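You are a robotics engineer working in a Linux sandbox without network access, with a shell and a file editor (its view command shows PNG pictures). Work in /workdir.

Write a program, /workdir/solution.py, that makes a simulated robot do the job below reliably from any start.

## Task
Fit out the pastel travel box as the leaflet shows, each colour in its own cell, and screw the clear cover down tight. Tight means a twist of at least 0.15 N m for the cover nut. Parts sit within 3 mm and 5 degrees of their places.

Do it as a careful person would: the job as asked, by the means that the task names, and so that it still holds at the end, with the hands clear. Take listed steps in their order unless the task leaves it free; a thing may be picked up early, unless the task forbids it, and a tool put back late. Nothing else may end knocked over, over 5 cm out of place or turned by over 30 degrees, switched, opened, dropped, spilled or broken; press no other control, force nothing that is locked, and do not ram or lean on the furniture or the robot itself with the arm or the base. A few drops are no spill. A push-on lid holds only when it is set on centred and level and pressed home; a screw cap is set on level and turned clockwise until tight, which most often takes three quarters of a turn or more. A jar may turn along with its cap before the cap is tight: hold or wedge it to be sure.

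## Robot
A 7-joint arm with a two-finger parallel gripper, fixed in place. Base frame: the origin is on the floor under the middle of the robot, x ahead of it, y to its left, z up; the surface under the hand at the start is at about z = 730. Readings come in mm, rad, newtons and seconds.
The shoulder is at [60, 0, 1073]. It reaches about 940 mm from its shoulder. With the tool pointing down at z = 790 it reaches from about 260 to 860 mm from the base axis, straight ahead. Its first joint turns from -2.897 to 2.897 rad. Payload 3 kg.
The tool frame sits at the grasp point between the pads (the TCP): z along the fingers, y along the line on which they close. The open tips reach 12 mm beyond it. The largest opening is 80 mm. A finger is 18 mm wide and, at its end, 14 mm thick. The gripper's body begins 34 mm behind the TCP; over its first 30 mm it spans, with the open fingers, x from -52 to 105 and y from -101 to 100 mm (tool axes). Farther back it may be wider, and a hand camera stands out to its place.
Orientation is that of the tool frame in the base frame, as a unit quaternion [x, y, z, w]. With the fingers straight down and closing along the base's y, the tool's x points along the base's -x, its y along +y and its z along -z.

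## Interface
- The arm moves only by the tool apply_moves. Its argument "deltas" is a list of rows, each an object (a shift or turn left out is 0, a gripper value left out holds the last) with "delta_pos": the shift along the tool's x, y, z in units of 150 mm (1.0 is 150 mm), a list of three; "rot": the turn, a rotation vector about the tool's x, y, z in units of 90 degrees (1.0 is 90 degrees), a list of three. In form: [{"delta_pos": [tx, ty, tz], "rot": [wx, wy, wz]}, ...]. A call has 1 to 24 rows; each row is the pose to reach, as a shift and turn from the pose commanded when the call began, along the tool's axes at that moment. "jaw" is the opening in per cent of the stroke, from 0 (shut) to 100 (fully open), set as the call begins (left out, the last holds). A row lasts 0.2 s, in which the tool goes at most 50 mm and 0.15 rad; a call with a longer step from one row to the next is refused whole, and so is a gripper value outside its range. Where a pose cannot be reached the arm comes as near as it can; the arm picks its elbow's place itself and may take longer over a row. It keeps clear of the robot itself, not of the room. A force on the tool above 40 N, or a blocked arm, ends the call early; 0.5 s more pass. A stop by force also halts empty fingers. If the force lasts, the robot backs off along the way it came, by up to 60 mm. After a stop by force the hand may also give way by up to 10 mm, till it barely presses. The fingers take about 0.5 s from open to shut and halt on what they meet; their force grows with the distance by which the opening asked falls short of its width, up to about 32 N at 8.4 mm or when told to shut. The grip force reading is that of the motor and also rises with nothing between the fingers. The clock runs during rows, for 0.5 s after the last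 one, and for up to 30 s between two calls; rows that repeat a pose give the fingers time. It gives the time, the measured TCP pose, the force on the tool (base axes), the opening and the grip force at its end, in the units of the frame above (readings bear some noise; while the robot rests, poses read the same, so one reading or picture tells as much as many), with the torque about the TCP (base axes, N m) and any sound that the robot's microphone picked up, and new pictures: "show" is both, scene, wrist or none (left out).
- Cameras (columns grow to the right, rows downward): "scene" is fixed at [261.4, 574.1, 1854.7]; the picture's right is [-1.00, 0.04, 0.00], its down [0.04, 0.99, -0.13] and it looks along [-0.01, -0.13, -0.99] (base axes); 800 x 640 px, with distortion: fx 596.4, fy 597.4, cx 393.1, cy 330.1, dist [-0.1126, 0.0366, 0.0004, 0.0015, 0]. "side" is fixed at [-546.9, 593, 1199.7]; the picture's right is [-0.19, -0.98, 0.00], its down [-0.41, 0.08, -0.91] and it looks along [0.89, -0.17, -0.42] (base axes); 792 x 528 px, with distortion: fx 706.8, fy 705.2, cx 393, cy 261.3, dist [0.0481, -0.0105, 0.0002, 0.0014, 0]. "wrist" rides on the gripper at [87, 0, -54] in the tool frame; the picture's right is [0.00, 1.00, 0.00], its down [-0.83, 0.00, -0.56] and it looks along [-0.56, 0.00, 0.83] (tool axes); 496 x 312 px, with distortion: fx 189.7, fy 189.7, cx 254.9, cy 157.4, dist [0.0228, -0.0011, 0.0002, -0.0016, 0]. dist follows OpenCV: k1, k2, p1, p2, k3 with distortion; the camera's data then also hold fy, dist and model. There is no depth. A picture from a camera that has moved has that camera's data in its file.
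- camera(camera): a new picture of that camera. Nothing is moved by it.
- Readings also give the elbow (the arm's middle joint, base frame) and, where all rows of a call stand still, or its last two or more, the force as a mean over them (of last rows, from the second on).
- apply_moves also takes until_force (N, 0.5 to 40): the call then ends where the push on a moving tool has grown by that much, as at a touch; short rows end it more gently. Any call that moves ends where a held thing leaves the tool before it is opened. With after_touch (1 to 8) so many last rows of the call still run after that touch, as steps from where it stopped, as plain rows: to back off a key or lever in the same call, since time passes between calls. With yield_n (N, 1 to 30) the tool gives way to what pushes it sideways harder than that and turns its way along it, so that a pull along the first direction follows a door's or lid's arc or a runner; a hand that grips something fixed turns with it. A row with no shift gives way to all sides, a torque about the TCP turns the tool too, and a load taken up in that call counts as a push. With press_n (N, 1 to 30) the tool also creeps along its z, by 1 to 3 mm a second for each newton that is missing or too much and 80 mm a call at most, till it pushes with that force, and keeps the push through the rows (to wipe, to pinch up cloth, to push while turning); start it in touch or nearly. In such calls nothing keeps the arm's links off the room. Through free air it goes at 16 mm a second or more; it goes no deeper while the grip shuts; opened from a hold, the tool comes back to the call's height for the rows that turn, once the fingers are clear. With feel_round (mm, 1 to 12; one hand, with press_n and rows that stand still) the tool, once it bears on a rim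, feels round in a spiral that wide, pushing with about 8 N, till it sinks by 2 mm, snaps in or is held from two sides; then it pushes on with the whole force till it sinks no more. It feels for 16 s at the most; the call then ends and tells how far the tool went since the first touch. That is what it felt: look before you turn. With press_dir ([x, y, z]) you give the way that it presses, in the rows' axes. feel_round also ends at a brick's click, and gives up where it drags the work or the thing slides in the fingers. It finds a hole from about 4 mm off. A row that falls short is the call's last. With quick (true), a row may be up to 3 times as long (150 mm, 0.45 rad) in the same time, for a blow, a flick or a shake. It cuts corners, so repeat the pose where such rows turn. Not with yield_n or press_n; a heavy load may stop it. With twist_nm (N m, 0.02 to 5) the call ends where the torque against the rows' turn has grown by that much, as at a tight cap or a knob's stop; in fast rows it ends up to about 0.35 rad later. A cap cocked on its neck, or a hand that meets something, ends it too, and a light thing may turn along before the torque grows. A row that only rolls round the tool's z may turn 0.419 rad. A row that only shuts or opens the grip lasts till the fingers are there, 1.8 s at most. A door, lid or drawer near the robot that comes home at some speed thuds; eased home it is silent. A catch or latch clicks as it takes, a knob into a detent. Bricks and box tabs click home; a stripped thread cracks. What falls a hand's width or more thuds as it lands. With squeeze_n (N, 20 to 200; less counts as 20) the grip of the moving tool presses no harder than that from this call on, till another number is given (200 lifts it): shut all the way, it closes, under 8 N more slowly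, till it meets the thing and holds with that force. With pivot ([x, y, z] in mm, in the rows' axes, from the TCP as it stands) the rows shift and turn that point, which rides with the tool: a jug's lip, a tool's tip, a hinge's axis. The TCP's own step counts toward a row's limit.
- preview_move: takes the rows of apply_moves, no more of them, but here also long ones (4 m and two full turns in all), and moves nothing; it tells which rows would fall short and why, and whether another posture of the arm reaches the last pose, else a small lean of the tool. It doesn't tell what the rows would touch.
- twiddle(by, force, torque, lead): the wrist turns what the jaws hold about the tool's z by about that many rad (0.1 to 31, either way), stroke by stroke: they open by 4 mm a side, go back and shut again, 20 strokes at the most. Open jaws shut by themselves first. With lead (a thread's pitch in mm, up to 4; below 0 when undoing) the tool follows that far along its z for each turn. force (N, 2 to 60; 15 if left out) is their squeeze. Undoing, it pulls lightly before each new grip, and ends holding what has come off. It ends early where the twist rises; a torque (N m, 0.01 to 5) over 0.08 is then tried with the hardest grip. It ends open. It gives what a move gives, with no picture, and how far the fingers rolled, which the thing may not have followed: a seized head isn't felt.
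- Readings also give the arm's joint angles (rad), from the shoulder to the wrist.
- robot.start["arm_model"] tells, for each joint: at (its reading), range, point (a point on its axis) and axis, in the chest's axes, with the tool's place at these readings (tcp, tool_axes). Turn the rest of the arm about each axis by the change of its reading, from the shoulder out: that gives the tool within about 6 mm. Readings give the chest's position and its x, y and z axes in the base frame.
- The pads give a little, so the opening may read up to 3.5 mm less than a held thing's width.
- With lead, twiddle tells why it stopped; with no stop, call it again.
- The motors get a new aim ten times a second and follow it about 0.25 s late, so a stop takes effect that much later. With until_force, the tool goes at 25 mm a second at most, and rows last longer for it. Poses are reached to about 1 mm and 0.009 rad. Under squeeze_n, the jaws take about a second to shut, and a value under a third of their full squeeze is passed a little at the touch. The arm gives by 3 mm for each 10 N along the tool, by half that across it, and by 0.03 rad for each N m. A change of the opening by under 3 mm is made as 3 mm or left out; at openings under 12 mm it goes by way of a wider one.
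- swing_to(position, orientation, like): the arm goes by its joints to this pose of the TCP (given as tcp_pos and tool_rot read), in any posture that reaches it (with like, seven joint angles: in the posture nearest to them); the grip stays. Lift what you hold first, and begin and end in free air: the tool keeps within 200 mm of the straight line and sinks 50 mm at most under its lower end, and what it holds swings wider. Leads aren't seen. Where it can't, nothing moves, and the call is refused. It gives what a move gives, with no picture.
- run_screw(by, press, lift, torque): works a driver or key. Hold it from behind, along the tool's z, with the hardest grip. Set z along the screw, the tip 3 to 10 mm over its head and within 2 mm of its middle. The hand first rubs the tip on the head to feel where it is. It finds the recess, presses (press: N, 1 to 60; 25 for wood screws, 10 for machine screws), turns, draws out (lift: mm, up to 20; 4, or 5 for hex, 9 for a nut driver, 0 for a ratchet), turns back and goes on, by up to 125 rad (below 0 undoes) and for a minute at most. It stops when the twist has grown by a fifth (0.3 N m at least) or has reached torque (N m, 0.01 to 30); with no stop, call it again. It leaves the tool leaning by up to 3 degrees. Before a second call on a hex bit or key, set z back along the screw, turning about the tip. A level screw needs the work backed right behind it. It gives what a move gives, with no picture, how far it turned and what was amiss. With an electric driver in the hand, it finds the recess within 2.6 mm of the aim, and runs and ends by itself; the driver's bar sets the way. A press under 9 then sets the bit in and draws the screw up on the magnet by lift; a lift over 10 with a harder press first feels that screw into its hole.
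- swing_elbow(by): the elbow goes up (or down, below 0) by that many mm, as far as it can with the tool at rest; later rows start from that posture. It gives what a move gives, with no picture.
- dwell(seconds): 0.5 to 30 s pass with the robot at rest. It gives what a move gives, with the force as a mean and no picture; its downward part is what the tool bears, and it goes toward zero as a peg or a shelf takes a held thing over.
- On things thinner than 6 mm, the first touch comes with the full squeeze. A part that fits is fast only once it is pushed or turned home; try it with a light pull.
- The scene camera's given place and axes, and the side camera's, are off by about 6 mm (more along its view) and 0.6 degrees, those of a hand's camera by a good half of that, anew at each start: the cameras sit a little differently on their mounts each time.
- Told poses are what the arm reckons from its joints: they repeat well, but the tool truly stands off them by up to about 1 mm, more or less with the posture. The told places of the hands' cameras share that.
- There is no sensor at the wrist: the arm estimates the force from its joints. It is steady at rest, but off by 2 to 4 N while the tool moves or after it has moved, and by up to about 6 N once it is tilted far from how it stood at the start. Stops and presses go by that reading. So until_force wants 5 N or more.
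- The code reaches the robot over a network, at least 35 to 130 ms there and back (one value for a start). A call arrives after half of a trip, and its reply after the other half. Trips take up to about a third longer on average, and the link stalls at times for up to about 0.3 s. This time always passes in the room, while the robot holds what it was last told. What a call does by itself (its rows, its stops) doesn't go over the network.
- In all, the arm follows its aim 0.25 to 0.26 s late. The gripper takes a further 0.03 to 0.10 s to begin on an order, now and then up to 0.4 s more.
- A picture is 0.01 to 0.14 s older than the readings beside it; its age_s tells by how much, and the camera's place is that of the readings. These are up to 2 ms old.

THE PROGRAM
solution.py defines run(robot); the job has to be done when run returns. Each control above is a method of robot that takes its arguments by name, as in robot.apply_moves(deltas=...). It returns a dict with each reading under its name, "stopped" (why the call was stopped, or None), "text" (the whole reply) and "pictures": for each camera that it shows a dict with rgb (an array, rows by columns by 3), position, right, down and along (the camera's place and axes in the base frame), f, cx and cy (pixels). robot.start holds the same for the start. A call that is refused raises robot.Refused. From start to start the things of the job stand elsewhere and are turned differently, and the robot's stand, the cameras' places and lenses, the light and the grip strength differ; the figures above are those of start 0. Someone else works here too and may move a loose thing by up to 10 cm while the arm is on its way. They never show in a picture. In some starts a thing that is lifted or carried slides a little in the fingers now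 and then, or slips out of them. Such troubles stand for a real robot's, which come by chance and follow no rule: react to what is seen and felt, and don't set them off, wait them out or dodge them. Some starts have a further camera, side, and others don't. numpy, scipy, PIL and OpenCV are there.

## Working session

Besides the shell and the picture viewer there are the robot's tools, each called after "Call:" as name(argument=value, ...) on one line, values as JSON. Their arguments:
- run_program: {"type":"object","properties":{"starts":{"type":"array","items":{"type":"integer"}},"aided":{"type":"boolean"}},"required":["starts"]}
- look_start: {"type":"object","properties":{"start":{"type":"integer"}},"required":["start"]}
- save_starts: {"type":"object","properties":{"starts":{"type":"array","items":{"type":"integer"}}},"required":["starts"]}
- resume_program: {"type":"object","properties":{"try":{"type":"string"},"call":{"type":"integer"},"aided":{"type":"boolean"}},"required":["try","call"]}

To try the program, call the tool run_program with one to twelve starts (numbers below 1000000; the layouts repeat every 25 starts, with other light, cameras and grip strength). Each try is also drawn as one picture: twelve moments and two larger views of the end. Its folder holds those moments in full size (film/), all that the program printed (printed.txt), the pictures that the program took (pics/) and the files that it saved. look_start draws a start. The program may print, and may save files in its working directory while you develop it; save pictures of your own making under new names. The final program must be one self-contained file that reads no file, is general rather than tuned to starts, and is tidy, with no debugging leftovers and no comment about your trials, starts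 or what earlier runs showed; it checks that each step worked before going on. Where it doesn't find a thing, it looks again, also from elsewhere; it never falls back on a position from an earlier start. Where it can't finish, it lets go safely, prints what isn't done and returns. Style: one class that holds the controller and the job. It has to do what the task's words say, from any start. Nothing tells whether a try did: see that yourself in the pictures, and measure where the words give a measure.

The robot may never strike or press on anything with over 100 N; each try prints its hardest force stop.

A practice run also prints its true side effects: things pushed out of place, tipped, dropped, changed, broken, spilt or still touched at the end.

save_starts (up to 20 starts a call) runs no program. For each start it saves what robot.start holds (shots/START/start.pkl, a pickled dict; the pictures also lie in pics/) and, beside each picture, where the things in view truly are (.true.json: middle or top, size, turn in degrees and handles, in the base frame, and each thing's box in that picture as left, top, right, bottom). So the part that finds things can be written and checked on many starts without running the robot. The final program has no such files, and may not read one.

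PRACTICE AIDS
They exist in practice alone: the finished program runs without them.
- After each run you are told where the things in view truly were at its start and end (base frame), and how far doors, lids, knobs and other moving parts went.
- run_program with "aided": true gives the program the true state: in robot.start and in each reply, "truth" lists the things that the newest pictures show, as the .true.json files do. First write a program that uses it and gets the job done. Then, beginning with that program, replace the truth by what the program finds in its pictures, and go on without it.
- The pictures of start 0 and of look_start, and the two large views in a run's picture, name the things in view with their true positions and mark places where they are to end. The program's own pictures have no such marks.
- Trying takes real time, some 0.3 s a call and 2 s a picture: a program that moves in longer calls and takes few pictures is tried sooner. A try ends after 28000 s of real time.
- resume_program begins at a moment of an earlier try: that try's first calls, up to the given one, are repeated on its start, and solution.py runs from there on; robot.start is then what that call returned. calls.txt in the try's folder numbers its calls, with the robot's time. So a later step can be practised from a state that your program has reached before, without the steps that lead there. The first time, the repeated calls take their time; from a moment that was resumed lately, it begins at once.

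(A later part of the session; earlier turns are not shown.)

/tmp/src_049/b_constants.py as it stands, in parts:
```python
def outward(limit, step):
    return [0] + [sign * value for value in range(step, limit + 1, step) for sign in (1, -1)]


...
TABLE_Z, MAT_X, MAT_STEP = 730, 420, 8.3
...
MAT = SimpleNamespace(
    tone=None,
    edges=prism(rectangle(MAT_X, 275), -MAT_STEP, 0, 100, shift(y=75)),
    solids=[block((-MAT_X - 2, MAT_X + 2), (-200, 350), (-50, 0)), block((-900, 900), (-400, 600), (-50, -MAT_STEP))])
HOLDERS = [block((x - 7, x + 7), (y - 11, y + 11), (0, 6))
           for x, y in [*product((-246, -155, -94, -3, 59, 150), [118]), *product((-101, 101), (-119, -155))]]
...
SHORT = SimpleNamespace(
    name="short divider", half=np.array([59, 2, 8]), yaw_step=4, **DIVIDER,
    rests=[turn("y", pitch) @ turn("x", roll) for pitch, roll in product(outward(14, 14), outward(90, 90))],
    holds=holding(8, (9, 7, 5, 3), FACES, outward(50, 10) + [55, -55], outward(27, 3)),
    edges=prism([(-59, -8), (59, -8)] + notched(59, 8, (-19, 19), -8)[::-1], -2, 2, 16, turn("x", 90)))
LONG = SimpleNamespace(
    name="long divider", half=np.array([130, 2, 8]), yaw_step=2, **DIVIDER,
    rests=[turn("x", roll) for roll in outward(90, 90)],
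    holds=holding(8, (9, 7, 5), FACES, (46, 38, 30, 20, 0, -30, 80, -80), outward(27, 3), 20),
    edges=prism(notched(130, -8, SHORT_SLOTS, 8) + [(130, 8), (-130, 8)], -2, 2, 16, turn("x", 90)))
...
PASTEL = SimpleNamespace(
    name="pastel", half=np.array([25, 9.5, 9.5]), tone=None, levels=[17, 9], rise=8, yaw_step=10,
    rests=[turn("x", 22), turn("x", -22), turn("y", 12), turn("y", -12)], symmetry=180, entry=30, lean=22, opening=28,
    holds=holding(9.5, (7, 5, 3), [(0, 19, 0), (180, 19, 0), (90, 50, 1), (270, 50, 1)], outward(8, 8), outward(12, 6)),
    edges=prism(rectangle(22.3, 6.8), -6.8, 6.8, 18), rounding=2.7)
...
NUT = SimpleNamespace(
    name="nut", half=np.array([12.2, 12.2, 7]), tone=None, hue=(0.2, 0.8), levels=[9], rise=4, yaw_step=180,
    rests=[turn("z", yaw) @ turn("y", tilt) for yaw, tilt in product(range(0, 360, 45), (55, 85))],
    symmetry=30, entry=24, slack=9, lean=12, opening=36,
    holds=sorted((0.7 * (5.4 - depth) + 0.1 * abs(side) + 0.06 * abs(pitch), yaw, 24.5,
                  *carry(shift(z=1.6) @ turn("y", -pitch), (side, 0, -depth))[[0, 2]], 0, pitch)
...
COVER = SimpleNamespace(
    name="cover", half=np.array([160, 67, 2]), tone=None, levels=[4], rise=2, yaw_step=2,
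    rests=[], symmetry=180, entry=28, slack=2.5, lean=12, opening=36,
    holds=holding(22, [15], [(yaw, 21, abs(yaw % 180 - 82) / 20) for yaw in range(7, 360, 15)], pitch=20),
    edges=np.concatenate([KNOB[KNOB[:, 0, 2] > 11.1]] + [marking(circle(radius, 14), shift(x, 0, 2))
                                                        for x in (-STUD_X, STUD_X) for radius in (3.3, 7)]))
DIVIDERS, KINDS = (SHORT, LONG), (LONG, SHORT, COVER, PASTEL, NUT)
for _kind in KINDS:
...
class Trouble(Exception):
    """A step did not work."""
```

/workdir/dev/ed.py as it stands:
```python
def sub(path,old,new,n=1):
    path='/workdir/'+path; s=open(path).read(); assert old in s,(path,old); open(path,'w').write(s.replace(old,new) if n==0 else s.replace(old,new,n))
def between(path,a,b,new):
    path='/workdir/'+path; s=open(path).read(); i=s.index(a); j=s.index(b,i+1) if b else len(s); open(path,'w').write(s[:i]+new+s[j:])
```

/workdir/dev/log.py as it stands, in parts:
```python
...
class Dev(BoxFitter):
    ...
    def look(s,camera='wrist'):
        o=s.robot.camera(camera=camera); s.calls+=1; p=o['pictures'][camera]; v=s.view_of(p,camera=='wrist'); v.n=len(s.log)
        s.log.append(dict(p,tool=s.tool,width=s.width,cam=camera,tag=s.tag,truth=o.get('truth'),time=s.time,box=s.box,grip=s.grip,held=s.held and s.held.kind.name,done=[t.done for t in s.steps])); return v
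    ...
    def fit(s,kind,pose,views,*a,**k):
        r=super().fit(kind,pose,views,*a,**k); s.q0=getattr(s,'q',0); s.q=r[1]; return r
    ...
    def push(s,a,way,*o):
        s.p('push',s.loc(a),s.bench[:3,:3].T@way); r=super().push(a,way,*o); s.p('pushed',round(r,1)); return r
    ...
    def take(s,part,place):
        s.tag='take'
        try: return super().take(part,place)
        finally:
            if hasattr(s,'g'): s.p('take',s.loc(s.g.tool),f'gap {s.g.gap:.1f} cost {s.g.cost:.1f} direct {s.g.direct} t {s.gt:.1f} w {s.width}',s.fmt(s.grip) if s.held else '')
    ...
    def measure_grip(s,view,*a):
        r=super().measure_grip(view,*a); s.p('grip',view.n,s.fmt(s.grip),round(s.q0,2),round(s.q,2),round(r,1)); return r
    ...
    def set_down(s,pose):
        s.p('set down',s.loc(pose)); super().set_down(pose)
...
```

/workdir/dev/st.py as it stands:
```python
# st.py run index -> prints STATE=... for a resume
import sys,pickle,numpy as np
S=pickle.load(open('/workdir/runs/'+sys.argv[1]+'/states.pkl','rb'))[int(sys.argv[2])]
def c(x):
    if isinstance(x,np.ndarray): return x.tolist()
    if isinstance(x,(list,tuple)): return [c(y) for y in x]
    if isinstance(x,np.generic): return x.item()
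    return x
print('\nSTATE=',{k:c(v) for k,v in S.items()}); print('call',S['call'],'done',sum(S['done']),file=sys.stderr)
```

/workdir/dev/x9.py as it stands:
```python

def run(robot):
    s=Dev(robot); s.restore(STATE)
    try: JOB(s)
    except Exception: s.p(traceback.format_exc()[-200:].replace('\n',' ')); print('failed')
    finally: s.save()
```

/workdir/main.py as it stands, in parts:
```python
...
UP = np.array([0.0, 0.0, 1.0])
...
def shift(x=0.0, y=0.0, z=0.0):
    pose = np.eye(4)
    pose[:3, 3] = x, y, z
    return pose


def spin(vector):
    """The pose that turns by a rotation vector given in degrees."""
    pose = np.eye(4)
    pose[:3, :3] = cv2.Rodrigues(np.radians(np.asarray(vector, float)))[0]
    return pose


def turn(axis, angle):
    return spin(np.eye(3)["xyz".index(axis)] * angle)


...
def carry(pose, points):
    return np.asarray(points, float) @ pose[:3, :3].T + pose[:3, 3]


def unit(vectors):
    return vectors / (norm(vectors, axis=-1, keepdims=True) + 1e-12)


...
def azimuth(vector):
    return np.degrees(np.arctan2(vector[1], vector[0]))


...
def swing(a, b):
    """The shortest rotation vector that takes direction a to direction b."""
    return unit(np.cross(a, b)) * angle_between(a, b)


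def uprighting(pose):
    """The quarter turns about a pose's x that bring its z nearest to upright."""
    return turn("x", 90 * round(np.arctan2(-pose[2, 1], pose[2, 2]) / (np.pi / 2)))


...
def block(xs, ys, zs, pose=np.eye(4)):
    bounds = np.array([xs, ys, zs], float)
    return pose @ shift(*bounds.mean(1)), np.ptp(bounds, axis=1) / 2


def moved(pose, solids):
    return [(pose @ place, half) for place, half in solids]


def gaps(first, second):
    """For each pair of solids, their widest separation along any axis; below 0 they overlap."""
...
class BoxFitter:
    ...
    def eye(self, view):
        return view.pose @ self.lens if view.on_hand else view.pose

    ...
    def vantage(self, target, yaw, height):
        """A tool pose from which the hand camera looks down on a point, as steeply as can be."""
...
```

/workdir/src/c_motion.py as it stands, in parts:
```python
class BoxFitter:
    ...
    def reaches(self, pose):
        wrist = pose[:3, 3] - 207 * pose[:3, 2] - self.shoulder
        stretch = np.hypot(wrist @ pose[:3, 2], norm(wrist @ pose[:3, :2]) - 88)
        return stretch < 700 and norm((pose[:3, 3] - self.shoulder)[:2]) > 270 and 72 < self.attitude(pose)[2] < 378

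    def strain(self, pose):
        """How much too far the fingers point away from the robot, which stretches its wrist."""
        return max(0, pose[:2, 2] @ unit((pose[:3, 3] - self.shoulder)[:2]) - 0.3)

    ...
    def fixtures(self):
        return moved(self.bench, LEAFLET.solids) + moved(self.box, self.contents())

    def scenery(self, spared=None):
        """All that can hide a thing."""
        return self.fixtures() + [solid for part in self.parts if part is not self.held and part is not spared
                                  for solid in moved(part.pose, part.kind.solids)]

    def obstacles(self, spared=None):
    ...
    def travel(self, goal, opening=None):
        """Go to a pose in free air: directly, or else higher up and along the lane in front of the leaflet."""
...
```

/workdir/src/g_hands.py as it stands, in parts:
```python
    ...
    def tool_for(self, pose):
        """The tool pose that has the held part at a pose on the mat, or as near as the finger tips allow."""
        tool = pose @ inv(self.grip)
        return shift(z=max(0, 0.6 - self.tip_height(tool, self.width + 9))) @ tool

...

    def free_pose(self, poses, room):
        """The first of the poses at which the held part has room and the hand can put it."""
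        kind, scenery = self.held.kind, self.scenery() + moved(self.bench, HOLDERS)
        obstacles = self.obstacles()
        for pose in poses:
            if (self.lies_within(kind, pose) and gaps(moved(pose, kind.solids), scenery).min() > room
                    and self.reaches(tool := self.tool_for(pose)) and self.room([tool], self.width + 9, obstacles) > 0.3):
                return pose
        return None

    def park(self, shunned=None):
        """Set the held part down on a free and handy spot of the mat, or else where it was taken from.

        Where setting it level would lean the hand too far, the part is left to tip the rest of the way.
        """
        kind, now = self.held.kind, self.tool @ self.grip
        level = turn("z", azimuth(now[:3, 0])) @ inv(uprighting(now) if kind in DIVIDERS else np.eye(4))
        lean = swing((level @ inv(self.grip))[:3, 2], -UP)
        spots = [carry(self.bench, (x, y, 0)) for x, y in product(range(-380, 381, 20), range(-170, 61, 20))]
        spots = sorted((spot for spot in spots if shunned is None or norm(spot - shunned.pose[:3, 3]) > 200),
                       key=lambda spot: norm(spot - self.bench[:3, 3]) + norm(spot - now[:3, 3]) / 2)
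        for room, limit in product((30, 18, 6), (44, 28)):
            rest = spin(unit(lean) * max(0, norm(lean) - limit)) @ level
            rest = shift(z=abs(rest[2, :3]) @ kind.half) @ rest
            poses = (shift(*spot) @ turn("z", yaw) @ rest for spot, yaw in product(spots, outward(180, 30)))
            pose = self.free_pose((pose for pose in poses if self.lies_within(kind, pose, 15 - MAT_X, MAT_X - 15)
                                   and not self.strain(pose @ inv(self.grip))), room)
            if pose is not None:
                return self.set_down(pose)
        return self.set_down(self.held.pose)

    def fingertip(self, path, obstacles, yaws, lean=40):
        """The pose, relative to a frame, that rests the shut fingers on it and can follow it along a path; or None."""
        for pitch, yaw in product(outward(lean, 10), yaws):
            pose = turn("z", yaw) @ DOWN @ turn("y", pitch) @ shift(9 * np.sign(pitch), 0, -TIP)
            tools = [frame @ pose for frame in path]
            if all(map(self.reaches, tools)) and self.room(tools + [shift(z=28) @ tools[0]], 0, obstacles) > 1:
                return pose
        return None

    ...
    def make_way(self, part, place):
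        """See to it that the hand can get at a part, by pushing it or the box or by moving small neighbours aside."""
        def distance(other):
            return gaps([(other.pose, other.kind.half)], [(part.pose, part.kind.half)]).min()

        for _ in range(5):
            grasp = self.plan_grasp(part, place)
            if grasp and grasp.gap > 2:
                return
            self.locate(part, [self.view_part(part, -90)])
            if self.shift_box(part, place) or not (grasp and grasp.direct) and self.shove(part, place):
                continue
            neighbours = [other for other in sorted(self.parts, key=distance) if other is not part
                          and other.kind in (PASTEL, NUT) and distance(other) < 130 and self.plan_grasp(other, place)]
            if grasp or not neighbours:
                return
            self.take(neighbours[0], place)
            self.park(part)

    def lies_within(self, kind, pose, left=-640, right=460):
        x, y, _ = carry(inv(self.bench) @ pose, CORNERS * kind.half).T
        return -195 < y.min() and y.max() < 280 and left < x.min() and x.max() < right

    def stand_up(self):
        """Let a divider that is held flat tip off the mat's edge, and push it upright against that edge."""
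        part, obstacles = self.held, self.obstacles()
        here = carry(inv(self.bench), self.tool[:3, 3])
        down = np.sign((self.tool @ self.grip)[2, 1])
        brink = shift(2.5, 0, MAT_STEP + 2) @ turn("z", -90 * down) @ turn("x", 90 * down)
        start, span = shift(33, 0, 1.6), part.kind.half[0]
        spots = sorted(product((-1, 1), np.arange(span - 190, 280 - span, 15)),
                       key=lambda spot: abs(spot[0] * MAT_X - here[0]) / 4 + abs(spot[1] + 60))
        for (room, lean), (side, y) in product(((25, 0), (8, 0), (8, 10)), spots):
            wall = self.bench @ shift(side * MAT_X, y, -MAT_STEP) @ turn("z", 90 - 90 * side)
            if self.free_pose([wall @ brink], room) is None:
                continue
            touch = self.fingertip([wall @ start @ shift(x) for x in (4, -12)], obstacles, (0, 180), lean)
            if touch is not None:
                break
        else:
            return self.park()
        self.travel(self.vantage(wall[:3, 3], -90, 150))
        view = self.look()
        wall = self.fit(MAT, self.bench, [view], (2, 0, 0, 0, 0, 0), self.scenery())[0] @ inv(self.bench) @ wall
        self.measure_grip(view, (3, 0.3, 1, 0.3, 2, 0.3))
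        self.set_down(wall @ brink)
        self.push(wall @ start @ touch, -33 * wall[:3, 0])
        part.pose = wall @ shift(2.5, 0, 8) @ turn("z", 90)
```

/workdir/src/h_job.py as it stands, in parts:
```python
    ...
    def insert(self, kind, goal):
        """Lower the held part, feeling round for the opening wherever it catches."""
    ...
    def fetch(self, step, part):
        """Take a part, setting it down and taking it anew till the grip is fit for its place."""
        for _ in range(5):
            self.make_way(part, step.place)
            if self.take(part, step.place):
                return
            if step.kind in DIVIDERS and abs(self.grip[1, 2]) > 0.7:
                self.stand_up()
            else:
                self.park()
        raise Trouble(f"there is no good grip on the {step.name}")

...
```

```bash
cd /workdir && python - <<'E'
import sys; sys.path.insert(0,'dev')
from ed import *
between('src/g_hands.py','    def stand_up(self',None,'''    def choose_edge(self, brink, start):
        """The stretch of the mat's side edges that is best for standing up the held divider.

        It gives that stretch's frame, the pose in which to push from the start, and the loose parts that lie there.
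        """
        span, sites = self.held.kind.half[0], []
        fixed = self.fixtures() + moved(self.bench, MAT.solids + HOLDERS)
        for lean, side, y in product((0, 10), (-1, 1), np.arange(span - 190, 280 - span, 10)):
            edge = self.bench @ shift(side * MAT_X, y, -MAT_STEP) @ turn("z", 90 - 90 * side)
            tool = self.tool_for(edge @ brink)
            touch = self.fingertip([edge @ start @ shift(x) for x in (4, -12)], fixed, (0, 180), lean)
            if touch is None or not self.reaches(tool) or self.room([tool], self.width + 9, fixed) < 0.3:
                continue
            yard = [block((-30, 60), (-span - 12, span + 12), (0, 40), edge)]
            near = [(gaps(yard, moved(part.pose, part.kind.solids)).min(), part) for part in self.loose_parts()]
            bother = sum(1 if part.kind in SMALL else 10 for gap, part in near if gap < 0)
            bother += sum(gap < 12 for gap, _ in near) / 10 + lean / 20 + abs(y + 60) / 500
            sites.append((bother, edge, touch, [part for gap, part in near if gap < 0]))
        if not sites:
            raise Trouble("the mat's edge is out of reach")
        return min(sites, key=lambda site: site[0])[1:]

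    def stand_up(self, place):
        """Let a divider that is held flat tip off the mat's edge, and push it upright against that edge.

        If there is no room for that, put it aside and clear the edge first.
        """
        part, down = self.held, np.sign((self.tool @ self.grip)[2, 1])
        brink, start = shift(2.5, 0, MAT_STEP + 2) @ turn("z", -90 * down) @ turn("x", 90 * down), shift(33, 0, 1.6)
        edge, touch, in_the_way = self.choose_edge(brink, start)
        if in_the_way:
            self.park(edge)
            for other in in_the_way:
                self.make_way(other, place)
                self.take(other, place)
                self.park(edge)
            return
        self.travel(self.vantage(edge[:3, 3], -90, 150))
        view = self.look()
        edge = self.fit(MAT, self.bench, [view], (2, 0, 0, 0, 0, 0), self.scenery())[0] @ inv(self.bench) @ edge
        self.measure_grip(view, (3, 0.3, 1, 0.3, 2, 0.3))
        self.set_down(edge @ brink)
        self.push(edge @ start @ touch, -33 * edge[:3, 0])
        part.pose = edge @ shift(2.5, 0, 8) @ turn("z", 90)
''')
sub('src/g_hands.py','norm(spot - shunned.pose[:3, 3]) > 200','norm(spot - shunned[:3, 3]) > 200')
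sub('src/g_hands.py','            self.park(part)\n','            self.park(part.pose)\n')
sub('src/g_hands.py','other.kind in (PASTEL, NUT) and','other.kind in SMALL and')
sub('src/b_constants.py','DIVIDERS, KINDS = (SHORT, LONG), (LONG, SHORT, COVER, PASTEL, NUT)','DIVIDERS, SMALL, KINDS = (SHORT, LONG), (PASTEL, NUT), (LONG, SHORT, COVER, PASTEL, NUT)')
sub('src/h_job.py','self.stand_up()','self.stand_up(step.place)')
sub('src/c_motion.py','''    def scenery(self, spared=None):
        """All that can hide a thing."""
        return self.fixtures() + [solid for part in self.parts if part is not self.held and part is not spared
                                  for solid in moved(part.pose, part.kind.solids)]
''','''    def loose_parts(self, spared=None):
        return [part for part in self.parts if part is not self.held and part is not spared]

    def scenery(self, spared=None):
        """All that can hide a thing."""
        return self.fixtures() + [solid for part in self.loose_parts(spared) for solid in moved(part.pose, part.kind.solids)]
''')
sub('src/g_hands.py','''[other for other in sorted(self.parts, key=distance) if other is not part
                          and other.kind in SMALL''','''[other for other in sorted(self.loose_parts(part), key=distance)
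                          if other.kind in SMALL''')
# free_pose now has one caller
between('src/g_hands.py','    def free_pose(self','    def fingertip(self','''    def park(self, shunned=None):
        """Set the held part down on a free and handy spot of the mat, or else where it was taken from.

        It is kept away from a shunned pose. Where setting it level would lean the hand too far,
        the part is left to tip the rest of the way.
        """
        kind, now = self.held.kind, self.tool @ self.grip
        scenery, obstacles = self.scenery() + moved(self.bench, HOLDERS), self.obstacles()
        level = turn("z", azimuth(now[:3, 0])) @ inv(uprighting(now) if kind in DIVIDERS else np.eye(4))
        lean = swing((level @ inv(self.grip))[:3, 2], -UP)
        spots = [carry(self.bench, (x, y, 0)) for x, y in product(range(-380, 381, 20), range(-170, 61, 20))]
        spots = sorted((spot for spot in spots if shunned is None or norm(spot - shunned[:3, 3]) > 200),
                       key=lambda spot: norm(spot - self.bench[:3, 3]) + norm(spot - now[:3, 3]) / 2)
        for room, limit in product((30, 18, 6), (44, 28)):
            rest = spin(unit(lean) * max(0, norm(lean) - limit)) @ level
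            rest = shift(z=abs(rest[2, :3]) @ kind.half) @ rest
            for spot, yaw in product(spots, outward(180, 30)):
                pose = shift(*spot) @ turn("z", yaw) @ rest
                if (self.lies_within(kind, pose, 15 - MAT_X, MAT_X - 15) and not self.strain(pose @ inv(self.grip))
                        and gaps(moved(pose, kind.solids), scenery).min() > room
                        and self.reaches(tool := self.tool_for(pose)) and self.room([tool], self.width + 9, obstacles) > 0.3):
                    return self.set_down(pose)
        return self.set_down(self.held.pose)

''')
E
grep -n "free_pose" src/*.py dev/log.py; dev/rs.sh 055_start104 2 's.persist(s.install,s.steps[1])'
```

```text
call 160 done 1
```

Call:
resume_program(try="055_start104", call=160)

```text
start 104: the program ran to its end; ended at 419 s after 74 calls; force stops 1, the hardest at 40 N; side effects: none; picture: runs/056_start104/film.png
truly, at the start (base frame, mm): pastel travel box middle [493.0, -323.0, 764.0], turned -135.0 degrees; short divider middle [917.0, -109.0, 738.0], turned 124.0 degrees; short divider middle [617.0, -380.0, 747.0], turned -135.0 degrees; short divider middle [510.0, -487.0, 747.0], turned -135.0 degrees; long divider middle [390.0, -221.0, 747.0], turned -135.0 degrees; long divider middle [416.0, -246.0, 747.0], turned -135.0 degrees; jumbo pastel middle [861.0, 78.0, 739.0], turned 76.0 degrees; jumbo pastel middle [692.0, -61.0, 748.0], turned 57.0 degrees; jumbo pastel middle [611.0, -130.0, 748.0], turned -8.0 degrees; jumbo pastel middle [697.0, 63.0, 748.0], turned -46.0 degrees; jumbo pastel middle [635.0, 8.0, 748.0], turned 18.0 degrees; jumbo pastel middle [812.0, -269.0, 748.0], turned -39.0 degrees; jumbo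 pastel middle [579.0, -67.0, 748.0], turned -45.0 degrees; jumbo pastel middle [723.0, -244.0, 748.0], turned -33.0 degrees; jumbo pastel middle [541.0, -111.0, 748.0], turned -108.0 degrees; jumbo pastel middle [846.0, -185.0, 748.0], turned -100.0 degrees
truly, at the end (base frame, mm): pastel travel box middle [493.0, -323.0, 764.0], turned -135.0 degrees; short divider middle [917.0, -109.0, 738.0], turned 124.0 degrees; short divider middle [545.0, -285.0, 755.0], turned -45.0 degrees; short divider middle [500.0, -331.0, 755.0], turned -45.0 degrees; long divider middle [390.0, -221.0, 747.0], turned -135.0 degrees; long divider middle [416.0, -246.0, 747.0], turned -135.0 degrees; jumbo pastel middle [861.0, 78.0, 739.0], turned 76.0 degrees; jumbo pastel middle [692.0, -61.0, 748.0], turned 57.0 degrees; jumbo pastel middle [611.0, -130.0, 748.0], turned -8.0 degrees; jumbo pastel middle [697.0, 64.0, 748.0], turned -46.0 degrees; jumbo pastel middle [635.0, 8.0, 748.0], turned 18.0 degrees; jumbo pastel middle [812.0, -269.0, 748.0], turned -39.0 degrees; jumbo pastel middle [579.0, -67.0, 748.0], turned -45.0 degrees; jumbo pastel middle [723.0, -244.0, 748.0], turned -33.0 degrees; jumbo pastel middle [541.0, -111.0, 748.0], turned -108.0 degrees; jumbo pastel middle [846.0, -185.0, 748.0], turned -100.0 degrees
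```

```bash
cd /workdir && ls && ls runs | tail -8 && wc -l src/*.py && cat dev/mk.sh dev/rs.sh dev/last.sh dev/tr.sh && ls runs/056* | head -30
```

```text
dev
main.py
pics
runs
shots
solution.py
src
start0
055_start112
055_start122
055_start83
055_start85
055_start86
055_start96
055_start98
056_start104
  178 src/a_geometry.py
  106 src/b_constants.py
  175 src/c_motion.py
  163 src/d_vision.py
  108 src/e_box.py
  216 src/f_parts.py
  308 src/g_hands.py
  236 src/h_job.py
 1490 total
#!/bin/bash
# mk.sh [dev files...] : builds main.py from src and solution.py = main + dev files
cd /workdir; cat src/*.py > main.py; cat main.py "$@" > solution.py
#!/bin/bash
# rs.sh run index 'python statements using s'
cd /workdir; python dev/st.py $1 $2 > /tmp/state.py; printf 'def JOB(s):\n    %s\n' "$3" >> /tmp/state.py; dev/mk.sh dev/log.py /tmp/state.py dev/x9.py; python -c "import solution"
#!/bin/bash
d=$(ls -d /workdir/runs/* | tail -1); echo $d; sed 's/stopped in row \([0-9]*\): the force on the tool changed.*/row \1/; s/^.\{12\}//' $d/dbg.txt | grep -v "${1:-XXX}" | cut -c1-140 | head -${2:-60}
#!/bin/bash
# tr.sh prefix : troubles per run
for d in /workdir/runs/$1_*; do echo "# $(basename $d)"; awk '/== [0-9]/{s=$4" "$5} /TROUBLE|sound|Error|left the/{sub(/ +TROUBLE/,""); print "  ["s"]",substr($0,1,150)}' $d/dbg.txt; done
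calls.txt
dbg.txt
film
film.png
log.pkl
pics
printed.txt
solution.py
states.pkl
```

```bash
cd /workdir && cat src/a_geometry.py src/b_constants.py src/c_motion.py
```

```text
"""Fit out the pastel travel box and screw its clear cover down.

Lengths are in mm and angles in degrees. Poses are 4 x 4 matrices in the base frame.
The box's own frame has its origin under the middle of the body, x along it and the handle at -y.
The bench's frame lies on the middle of the mat, with the leaflet at +y.
A solid is a pair of a pose and half sizes.
"""
from itertools import product
from types import SimpleNamespace

import cv2
import numpy as np
from numpy.linalg import inv, norm
from scipy.ndimage import maximum_filter
from scipy.optimize import linear_sum_assignment
from scipy.spatial.transform import Rotation

UP = np.array([0.0, 0.0, 1.0])
CORNERS = np.array(list(product((-1, 1), repeat=3)), float)
CELL = 2  # mm per pixel of a plan


def shift(x=0.0, y=0.0, z=0.0):
    pose = np.eye(4)
    pose[:3, 3] = x, y, z
    return pose


def spin(vector):
    """The pose that turns by a rotation vector given in degrees."""
    pose = np.eye(4)
    pose[:3, :3] = cv2.Rodrigues(np.radians(np.asarray(vector, float)))[0]
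    return pose


def turn(axis, angle):
    return spin(np.eye(3)["xyz".index(axis)] * angle)


def nudge(step):
    return shift(*step[:3]) @ spin(step[3:6])


def rotation_of(pose):
    return Rotation.from_matrix(pose[:3, :3]).as_rotvec(degrees=True)


def is_small(change, distance, angle):
    return norm(change[:3, 3]) < distance and norm(rotation_of(change)) < angle


def carry(pose, points):
    return np.asarray(points, float) @ pose[:3, :3].T + pose[:3, 3]


def unit(vectors):
    return vectors / (norm(vectors, axis=-1, keepdims=True) + 1e-12)


def wrap(angle, period=360):
    return (angle + period / 2) % period - period / 2


def azimuth(vector):
    return np.degrees(np.arctan2(vector[1], vector[0]))


def angle_between(a, b):
    return np.degrees(np.arctan2(norm(np.cross(a, b)), np.dot(a, b)))


def swing(a, b):
    """The shortest rotation vector that takes direction a to direction b."""
    return unit(np.cross(a, b)) * angle_between(a, b)


def uprighting(pose):
    """The quarter turns about a pose's x that bring its z nearest to upright."""
    return turn("x", 90 * round(np.arctan2(-pose[2, 1], pose[2, 2]) / (np.pi / 2)))


def likeliest(fits):
    """Of pairs of a pose and its quality, the best."""
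    return max(fits, key=lambda fit: fit[1])


def block(xs, ys, zs, pose=np.eye(4)):
    bounds = np.array([xs, ys, zs], float)
    return pose @ shift(*bounds.mean(1)), np.ptp(bounds, axis=1) / 2


def moved(pose, solids):
    return [(pose @ place, half) for place, half in solids]


def gaps(first, second):
    """For each pair of solids, their widest separation along any axis; below 0 they overlap."""
    (pose_a, half_a), (pose_b, half_b) = ([np.array(column) for column in zip(*s)] for s in (first, second))
    axes_a, axes_b = np.broadcast_arrays(pose_a[:, None, :3, :3].swapaxes(2, 3),
                                         pose_b[None, :, :3, :3].swapaxes(2, 3))
    crossed = np.cross(axes_a[:, :, :, None], axes_b[:, :, None]).reshape(len(first), len(second), 9, 3)
    axes = np.concatenate([axes_a, axes_b, unit(crossed + 1e-6 * UP)], 2)
    apart = abs(axes @ (pose_a[:, None, :3, 3:] - pose_b[None, :, :3, 3:]))
    apart -= abs(axes @ axes_a.swapaxes(2, 3)) @ half_a[:, None, :, None]
    apart -= abs(axes @ axes_b.swapaxes(2, 3)) @ half_b[None, :, :, None]
    return apart.max((2, 3))


def hidden(eye, points, solids):
    """Which points lie behind or inside one of the solids, seen from the eye."""
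    blocked = np.zeros(points.shape[:-1], bool)
    for pose, half in solids:
        origin = (eye - pose[:3, 3]) @ pose[:3, :3]
        slope = 1 / ((points - eye) @ pose[:3, :3] + 1e-9)
        middle, extent = -origin * slope, (half - 0.3) * abs(slope)
        enter, leave = (middle - extent).max(-1), (middle + extent).min(-1)
        blocked |= (enter < leave) & (enter < 1) & (leave > 0)
    return blocked


def taps(image, yaw, xs, ys):
    """Copies of a plan, each shifted to bring one point of a turned grid onto the origin."""
    points = np.rint(carry(turn("z", yaw), [(x, y, 0) for x in xs for y in ys])[:, :2] / CELL).astype(int)
    rim = abs(points).max()
    padded, (height, width) = np.pad(image, rim), image.shape
    return np.array([padded[y:y + height, x:x + width] for x, y in points + rim])


def rectangle(half_x, half_y):
    return [(half_x, -half_y), (half_x, half_y), (-half_x, half_y), (-half_x, -half_y)]


def circle(radius, sides=24):
    angles = np.arange(sides) * 2 * np.pi / sides
    return radius * np.c_[np.cos(angles), np.sin(angles)]


def prism(outline, low, high, cap, pose=np.eye(4)):
    """Samples along the convex edges of a prism with an anticlockwise outline.

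    Each holds a point, the edge's direction, the vectors across its two faces and their normals.
    Short edges are sampled more densely, so that they count too.
    """
    def steps(length):
        count = max(1, round(np.sqrt(length * 2.5) - 1))
        return (np.arange(count) + 0.5) / count * length

    corners, rise, samples = np.c_[outline, np.zeros(len(outline))], UP * (high - low), []
    for before, here, after in zip(np.roll(corners, 1, 0), corners, np.roll(corners, -1, 0)):
        arriving, leaving = unit(here - before), unit(after - here)
        out = np.cross(leaving, UP)
        for step in steps(norm(after - here)):
            samples.append([here + leaving * step + UP * high, leaving, -out * cap, -rise, UP, out])
            samples.append([here + leaving * step + UP * low, leaving, -out * cap, rise, -UP, out])
        if np.cross(arriving, leaving)[2] > 0:
            samples += [[here + UP * (low + step), UP, before - here, after - here, np.cross(arriving, UP), out]
                        for step in steps(high - low)]
    samples = np.array(samples) @ pose[:3, :3].T
    samples[:, 0] += pose[:3, 3]
    return samples


def marking(outline, pose):
    """Samples along the border of a flat shape."""
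    samples = prism(outline, 0, 0, 100, pose)
    samples = samples[samples[:, 4] @ pose[:3, 2] > 0.5]
    samples[:, 5] = -samples[:, 4]
    return samples


def notched(half_x, half_y, places, depth):
    """One long side of an outline, from -x to +x, with notches 5 mm wide."""
    side = [(-half_x, half_y)]
    for x in places:
        side += [(x - 2.5, half_y), (x - 2.5, half_y + depth), (x + 2.5, half_y + depth), (x + 2.5, half_y)]
    return side + [(half_x, half_y)]


def outward(limit, step):
    return [0] + [sign * value for value in range(step, limit + 1, step) for sign in (1, -1)]


def holding(top, depths, sides, offsets=(0,), rolls=(0,), pitch=30):
    """The ways to pinch a thing from above, each with its cost, the plainest first.

    A side is a yaw, the width across it and a cost. The first depth and offset are the best.
    """
    return sorted((cost + 0.4 * (depths[0] - depth) + 0.02 * abs(offset - offsets[0]) + 0.06 * np.hypot(roll, tilt),
                   yaw, width, offset, top - depth, roll, tilt)
                  for depth, (yaw, width, cost), offset, roll, tilt
                  in product(depths, sides, offsets, rolls, outward(pitch, 10)))


DOWN = turn("x", 180)
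TIP = 12
ATTEMPTS = 6
TABLE_Z, MAT_X, MAT_STEP = 730, 420, 8.3
FLOOR, RIM, STUD_X, PITCH = 9, 30, 144, 1
SHORT_SLOTS, LONG_SLOTS = (-64, 0, 64), (19, -19)
# In the leaflet's order; log ratios of red to green, of green to blue, and of brightness to the ground's.
SHADES = dict(yellow=(0.12, 1.3, 0.55), orange=(0.55, 0.96, 0.55), red=(1.21, 0.04, 0.42), pink=(0.39, -0.21, 0.55),
              green=(-0.7, 0.79, 0.2), teal=(-1.27, -0.04, 0.18), blue=(-0.52, -0.75, 0.3), purple=(0.55, -0.9, 0.2),
              white=(0, -0.03, 0.55), grey=(0, -0.09, 0.08), brown=(0.37, 0.27, -0.1), black=(0, -0.1, -0.8))

WARM, BRIGHT = np.array([1.0, 0.0, -1.0]), np.ones(3)
WELL = notched(126, 55, SHORT_SLOTS, 5) + [(y, -x) for x, y in notched(55, 126, (-19, 19), 5)[1:-1]]
WELL += [(-x, -y) for x, y in WELL]
BOX = SimpleNamespace(
    tone=WARM,
    edges=np.concatenate([prism(rectangle(160, 67), 0, RIM, 12), prism(WELL, FLOOR, RIM, 12)]),
    solids=[block((-160, 160), (-67, 67), (0, FLOOR)),
            block((-160, 160), (55, 67), (0, RIM)), block((-160, 160), (-67, -55), (0, RIM)),
            block((126, 160), (-67, 67), (0, RIM)), block((-160, -126), (-67, 67), (0, RIM)),
            block((141, 147), (-3, 3), (RIM, 50)), block((-147, -141), (-3, 3), (RIM, 50)),
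            block((-52, 52), (-88, -67), (8, 22))])
BOARD = shift(-21, 152.4, 6) @ turn("x", 60) @ shift(0, 150, 0)
LEAFLET = SimpleNamespace(
    tone=BRIGHT,
    edges=marking(rectangle(211.5, 150), BOARD),
    solids=[block((-212, 212), (-152, 152), (-6, 0), BOARD), block((-170, 130), (163, 323), (0, 12))])
MAT = SimpleNamespace(
    tone=None,
    edges=prism(rectangle(MAT_X, 275), -MAT_STEP, 0, 100, shift(y=75)),
    solids=[block((-MAT_X - 2, MAT_X + 2), (-200, 350), (-50, 0)), block((-900, 900), (-400, 600), (-50, -MAT_STEP))])
HOLDERS = [block((x - 7, x + 7), (y - 11, y + 11), (0, 6))
           for x, y in [*product((-246, -155, -94, -3, 59, 150), [118]), *product((-101, 101), (-119, -155))]]

# entry: how far over its place a part is clear of the box; slack: how high it may stop and still be in.
DIVIDER = dict(tone=WARM, hue=(0.135, 0.24), levels=[9], rise=4, symmetry=180, entry=29, slack=2.5, lean=22, opening=14)
FACES = [(0, 4, 0), (180, 4, 0)]
SHORT = SimpleNamespace(
    name="short divider", half=np.array([59, 2, 8]), yaw_step=4, **DIVIDER,
    rests=[turn("y", pitch) @ turn("x", roll) for pitch, roll in product(outward(14, 14), outward(90, 90))],
    holds=holding(8, (9, 7, 5, 3), FACES, outward(50, 10) + [55, -55], outward(27, 3)),
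    edges=prism([(-59, -8), (59, -8)] + notched(59, 8, (-19, 19), -8)[::-1], -2, 2, 16, turn("x", 90)))
LONG = SimpleNamespace(
    name="long divider", half=np.array([130, 2, 8]), yaw_step=2, **DIVIDER,
    rests=[turn("x", roll) for roll in outward(90, 90)],
    holds=holding(8, (9, 7, 5), FACES, (46, 38, 30, 20, 0, -30, 80, -80), outward(27, 3), 20),
    edges=prism(notched(130, -8, SHORT_SLOTS, 8) + [(130, 8), (-130, 8)], -2, 2, 16, turn("x", 90)))
FLAT_HOLDS = holding(2, (5, 3), [(0, 16, 0), (180, 16, 0)], outward(50, 10), outward(9, 3))
PASTEL = SimpleNamespace(
    name="pastel", half=np.array([25, 9.5, 9.5]), tone=None, levels=[17, 9], rise=8, yaw_step=10,
    rests=[turn("x", 22), turn("x", -22), turn("y", 12), turn("y", -12)], symmetry=180, entry=30, lean=22, opening=28,
    holds=holding(9.5, (7, 5, 3), [(0, 19, 0), (180, 19, 0), (90, 50, 1), (270, 50, 1)], outward(8, 8), outward(12, 6)),
    edges=prism(rectangle(22.3, 6.8), -6.8, 6.8, 18), rounding=2.7)
BOSS = prism(circle(7.7, 20), -7.3, -2.5, 10)
NUT = SimpleNamespace(
    name="nut", half=np.array([12.2, 12.2, 7]), tone=None, hue=(0.2, 0.8), levels=[9], rise=4, yaw_step=180,
    rests=[turn("z", yaw) @ turn("y", tilt) for yaw, tilt in product(range(0, 360, 45), (55, 85))],
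    symmetry=30, entry=24, slack=9, lean=12, opening=36,
    holds=sorted((0.7 * (5.4 - depth) + 0.1 * abs(side) + 0.06 * abs(pitch), yaw, 24.5,
                  *carry(shift(z=1.6) @ turn("y", -pitch), (side, 0, -depth))[[0, 2]], 0, pitch)
                 for depth, side, yaw, pitch in product((5.4, 3.2, 1), outward(4, 2), range(0, 360, 10), outward(150, 10))),
    edges=np.concatenate([prism(circle(12.1), -2.5, 6.5, 20), marking(circle(3.4, 12), shift(z=6.5)),
                          BOSS[BOSS[:, 0, 2] < -2.6], marking(circle(3.4, 12), shift(z=-7.3))]),
    core=[block((-10.5, 10.5), (-4.5, 4.5), (-2.3, 6.3), turn("z", yaw)) for yaw in range(0, 180, 45)])
KNOB = prism(circle(10.4), 11, 21.8, 20)
COVER = SimpleNamespace(
    name="cover", half=np.array([160, 67, 2]), tone=None, levels=[4], rise=2, yaw_step=2,
    rests=[], symmetry=180, entry=28, slack=2.5, lean=12, opening=36,
    holds=holding(22, [15], [(yaw, 21, abs(yaw % 180 - 82) / 20) for yaw in range(7, 360, 15)], pitch=20),
    edges=np.concatenate([KNOB[KNOB[:, 0, 2] > 11.1]] + [marking(circle(radius, 14), shift(x, 0, 2))
                                                        for x in (-STUD_X, STUD_X) for radius in (3.3, 7)]))
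DIVIDERS, SMALL, KINDS = (SHORT, LONG), (PASTEL, NUT), (LONG, SHORT, COVER, PASTEL, NUT)
for _kind in KINDS:
    _kind.solids = [(np.eye(4), _kind.half)] + [block((-11, 11), (-11, 11), (2, 24))] * (_kind is COVER)


def leaflet_steps():
    """The parts in the leaflet's order, each with its place in the box."""
    steps = [(SHORT, None, shift(x, 0, FLOOR + 8) @ turn("z", 90)) for x in SHORT_SLOTS]
    steps += [(LONG, None, shift(0, y, FLOOR + 8)) for y in LONG_SLOTS]
    steps += [(PASTEL, colour, shift(x, y, FLOOR + 9.5))
              for colour, (y, x) in zip(SHADES, product((38, 0, -38), (-96, -32, 32, 96)))]
    steps += [(COVER, None, shift(z=RIM + 2))] + [(NUT, None, shift(x, 0, RIM + 11)) for x in (STUD_X, -STUD_X)]
    return [SimpleNamespace(kind=kind, colour=colour, name=f"{colour or ''} {kind.name}".strip(), place=place, done=False)
            for kind, colour, place in steps]


class Trouble(Exception):
    """A step did not work."""


class BoxFitter:
    """Drives the arm, finds the parts with the cameras and does the job."""

    def __init__(self, robot):
        self.robot = robot
        chest = shift(*robot.start["chest position"])
        chest[:3, :3] = np.transpose(robot.start["chest axes"])
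        self.shoulder = carry(chest, robot.start["arm_model"]["point"][1])
        self.random = np.random.default_rng(0)
        self.lens, self.white = np.eye(4), np.ones(3)
        self.box = self.bench = None
        self.steps, self.parts, self.failed_grasps = leaflet_steps(), [], []
        self.held = self.grip = self.dropped = None
        self.note(robot.start)
        self.aim = self.tool.copy()

    # ---- the arm ----

    def note(self, reply):
        self.tool = shift(*reply["tcp_pos"])
        self.tool[:3, :3] = Rotation.from_quat(reply["tool_rot"]).as_matrix()
        self.width, self.force = reply["width"], np.array(reply["ft_force"])
        self.joints = np.array(reply["joint angles"])
        return reply

    def stands_at(self, pose, distance, angle):
        return is_small(inv(pose) @ self.tool, distance, angle)

    def follow(self, path, **options):
        """Run through the poses; tell why the arm stopped early, if it did."""
        for first in range(0, len(path), 24):
            rows = path[first:first + 24]
            steps = [inv(self.aim) @ pose for pose in rows]
            deltas = [{"delta_pos": list(step[:3, 3] / 150), "rot": list(rotation_of(step) / 90)} for step in steps]
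            stopped = self.note(self.robot.apply_moves(deltas=deltas, **options))["stopped"]
            if stopped or not self.stands_at(rows[-1], 8, 4):
                line = [a + (b - a) * t for a, b in zip([self.aim] + rows, rows) for t in np.linspace(0, 1, 41)]
                self.aim = min(line, key=lambda pose: norm((pose - self.tool) * (20, 20, 20, 1)))
                self.aim[:3, :3] = Rotation.from_matrix(self.aim[:3, :3]).as_matrix()
                if not self.stands_at(self.aim, 3, 2):
                    self.aim = self.tool.copy()
                return stopped or "the arm fell short"
            self.aim = rows[-1]
        return None

    def attitude(self, pose):
        """The tool's lean, its bearing from the shoulder, and its heading within the wrist's range."""
        lean = swing(-UP, pose[:3, 2])
        bearing = azimuth(pose[:3, 3] - self.shoulder)
        return lean, bearing, (azimuth((spin(-lean) @ pose)[:3, 0]) - bearing - 45) % 360 + 45

    def line(self, start, end, step=40):
        """Rows along a straight line that turn the wrist the way round that it can go."""
        (lean_a, bearing_a, heading_a), (lean_b, bearing_b, heading_b) = self.attitude(start), self.attitude(end)
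        yaw = heading_b - heading_a + wrap(bearing_b - bearing_a)
        way = end[:3, 3] - start[:3, 3]
        count = int(max(norm(way) / step, np.hypot(abs(yaw) * 1.05, norm(lean_b - lean_a) * 1.2) / 7.5)) + 1
        return [shift(*(start[:3, 3] + way * t)) @ spin(lean_a + (lean_b - lean_a) * t)
                @ turn("z", bearing_a + heading_a + yaw * t) @ DOWN for t in np.arange(1, count + 1) / count]

    def move(self, goal, step=40, **options):
        return self.follow(self.line(self.aim, goal, step), **options)

    def set_jaws(self, opening):
        """Work the fingers; a stop by force halts them, so they are told again."""
        for _ in range(3):
            if not self.follow([self.aim] * 2, jaw=opening / 0.8):
                return

    def reaches(self, pose):
        wrist = pose[:3, 3] - 207 * pose[:3, 2] - self.shoulder
        stretch = np.hypot(wrist @ pose[:3, 2], norm(wrist @ pose[:3, :2]) - 88)
        return stretch < 700 and norm((pose[:3, 3] - self.shoulder)[:2]) > 270 and 72 < self.attitude(pose)[2] < 378

    def strain(self, pose):
        """How much too far the fingers point away from the robot, which stretches its wrist."""
        return max(0, pose[:2, 2] @ unit((pose[:3, 3] - self.shoulder)[:2]) - 0.3)

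    def hand(self, opening):
        """The solids of the hand in the tool's frame: finger tips, finger roots, body, camera, wrist."""
        inner = opening / 2
        fingers = [block((-9, 9), (side * inner, side * (inner + thickness)), span)
                   for thickness, span in ((14, (-12, 12)), (26, (-36, -12))) for side in (1, -1)]
        return fingers + [block((-19, 19), (-94, 94), (-60, -34)), block((-24, 24), (-101, 101), (-66, -41)),
                          block((-30, 30), (-98, 98), (-100, -66)), block((-52, 0), (-17, 17), (-85, -39)),
                          block((20, 106), (-15, 15), (-110, -40)), block((-55, 55), (-55, 55), (-290, -100))]

    def tip_height(self, pose, opening):
        """How far over the mat the lowest corner of the fingers is."""
        corners = [carry(finger, CORNERS * half) for finger, half in moved(pose, self.hand(opening)[:2])]
        return np.min(corners, (0, 1))[2] - self.bench[2, 3]

    def contents(self):
        """The solids of the box and of the parts fitted so far, in the box's frame."""
        return BOX.solids + [solid for step in self.steps if step.done for solid in moved(step.place, step.kind.solids)]

    def fixtures(self):
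        return moved(self.bench, LEAFLET.solids) + moved(self.box, self.contents())

    def loose_parts(self, spared=None):
        return [part for part in self.parts if part is not self.held and part is not spared]

    def scenery(self, spared=None):
        """All that can hide a thing."""
        return self.fixtures() + [solid for part in self.loose_parts(spared) for solid in moved(part.pose, part.kind.solids)]

    def obstacles(self, spared=None):
        return self.scenery(spared) + moved(self.bench, MAT.solids + HOLDERS)

    def room(self, poses, opening, obstacles):
        """The empty hand's least gap to the obstacles; that of its body counts for less than that of the tips."""
        hand = self.hand(opening)
        least = np.min([gaps(moved(pose, hand), obstacles).min(1) for pose in poses], 0)
        return min(least[:2].min(), least[2:].min() - 1.5)

    def clearance(self, poses, opening, obstacles):
        """The least gap between the hand, with what it holds, and the obstacles."""
        hand = self.hand(opening) + (moved(self.grip, self.held.kind.solids) if self.held else [])
        return min(gaps(moved(pose, hand), obstacles).min() for pose in poses)

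    def travel(self, goal, opening=None):
        """Go to a pose in free air: directly, or else higher up and along the lane in front of the leaflet."""
        def lifted(pose, height, lane=np.inf):
            x, y, z = carry(inv(self.bench), pose[:3, 3])
            return shift(*(self.bench[:3, :3] @ [0, min(y, lane) - y, max(z, height) - z])) @ pose

        routes = [[]] + [[lifted(self.aim, z), lifted(goal, z)] for z in (75, 110)]
        routes += [[lifted(self.aim, z, 130), lifted(self.aim, z, y), lifted(goal, z, y), lifted(goal, z, 130)]
                   for z, y in ((110, 50), (110, -10), (170, -50))]
        obstacles, width = self.obstacles(), self.width if opening is None else opening
        wanted = min(14, self.clearance([self.aim, goal], width, obstacles) - 1)
        best, widest = None, -np.inf
        for route in routes:
            stops = [self.aim] + route + [goal]
            path = [row for a, b in zip(stops, stops[1:]) for row in self.line(a, b)]
            gap = self.clearance(path, width, obstacles)
            if gap > widest:
                best, widest = path, gap
            if gap >= wanted:
                break
        if widest < min(0, self.clearance([self.aim], width, obstacles) - 1):
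            raise Trouble("there is no free way for the hand")
        stopped = self.follow(best + [goal], **({} if opening is None else {"jaw": opening / 0.8}))
        if stopped:
            raise Trouble(f"the way was cut short ({stopped})")
        self.settle(goal)

    def swing_to(self, pose, joints):
        """Go to a pose by the joints, in the posture nearest to the given angles."""
        try:
            self.note(self.robot.swing_to(position=list(pose[:3, 3]), like=list(joints),
                                          orientation=list(Rotation.from_matrix(pose[:3, :3]).as_quat())))
        except self.robot.Refused:
            self.aim = self.tool.copy()

    def settle(self, goal):
        """Keep the elbow up, and the arm's aim where the tool is."""
        if abs(self.joints[2]) > 0.5:
            self.note(self.robot.swing_elbow(by=200))
        if not self.stands_at(goal, 1.1, 0.55):
            self.swing_to(goal, self.joints)

    def unwind(self):
        """Where work near the base has wound the shoulder round, turn it back with the hand high up."""
        if abs(self.joints[2]) > 1.2:
            self.move(shift(z=TABLE_Z + 350 - self.aim[2, 3]) @ self.aim)
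            self.swing_to(self.aim, [np.radians(self.attitude(self.aim)[1]), 0, 0, *self.joints[3:]])

    def rise(self, height):
        """Go straight up, then turn the wrist away from the end of its range."""
        self.follow([shift(z=z) @ self.aim for z in np.linspace(0, height, int(height / 15) + 2)[1:]])
        roll = np.degrees(np.clip(self.joints[6], -2.6, 1) - self.joints[6])
        if roll:
            self.follow([self.aim @ turn("z", roll * t / 10) for t in range(1, 11)])
```

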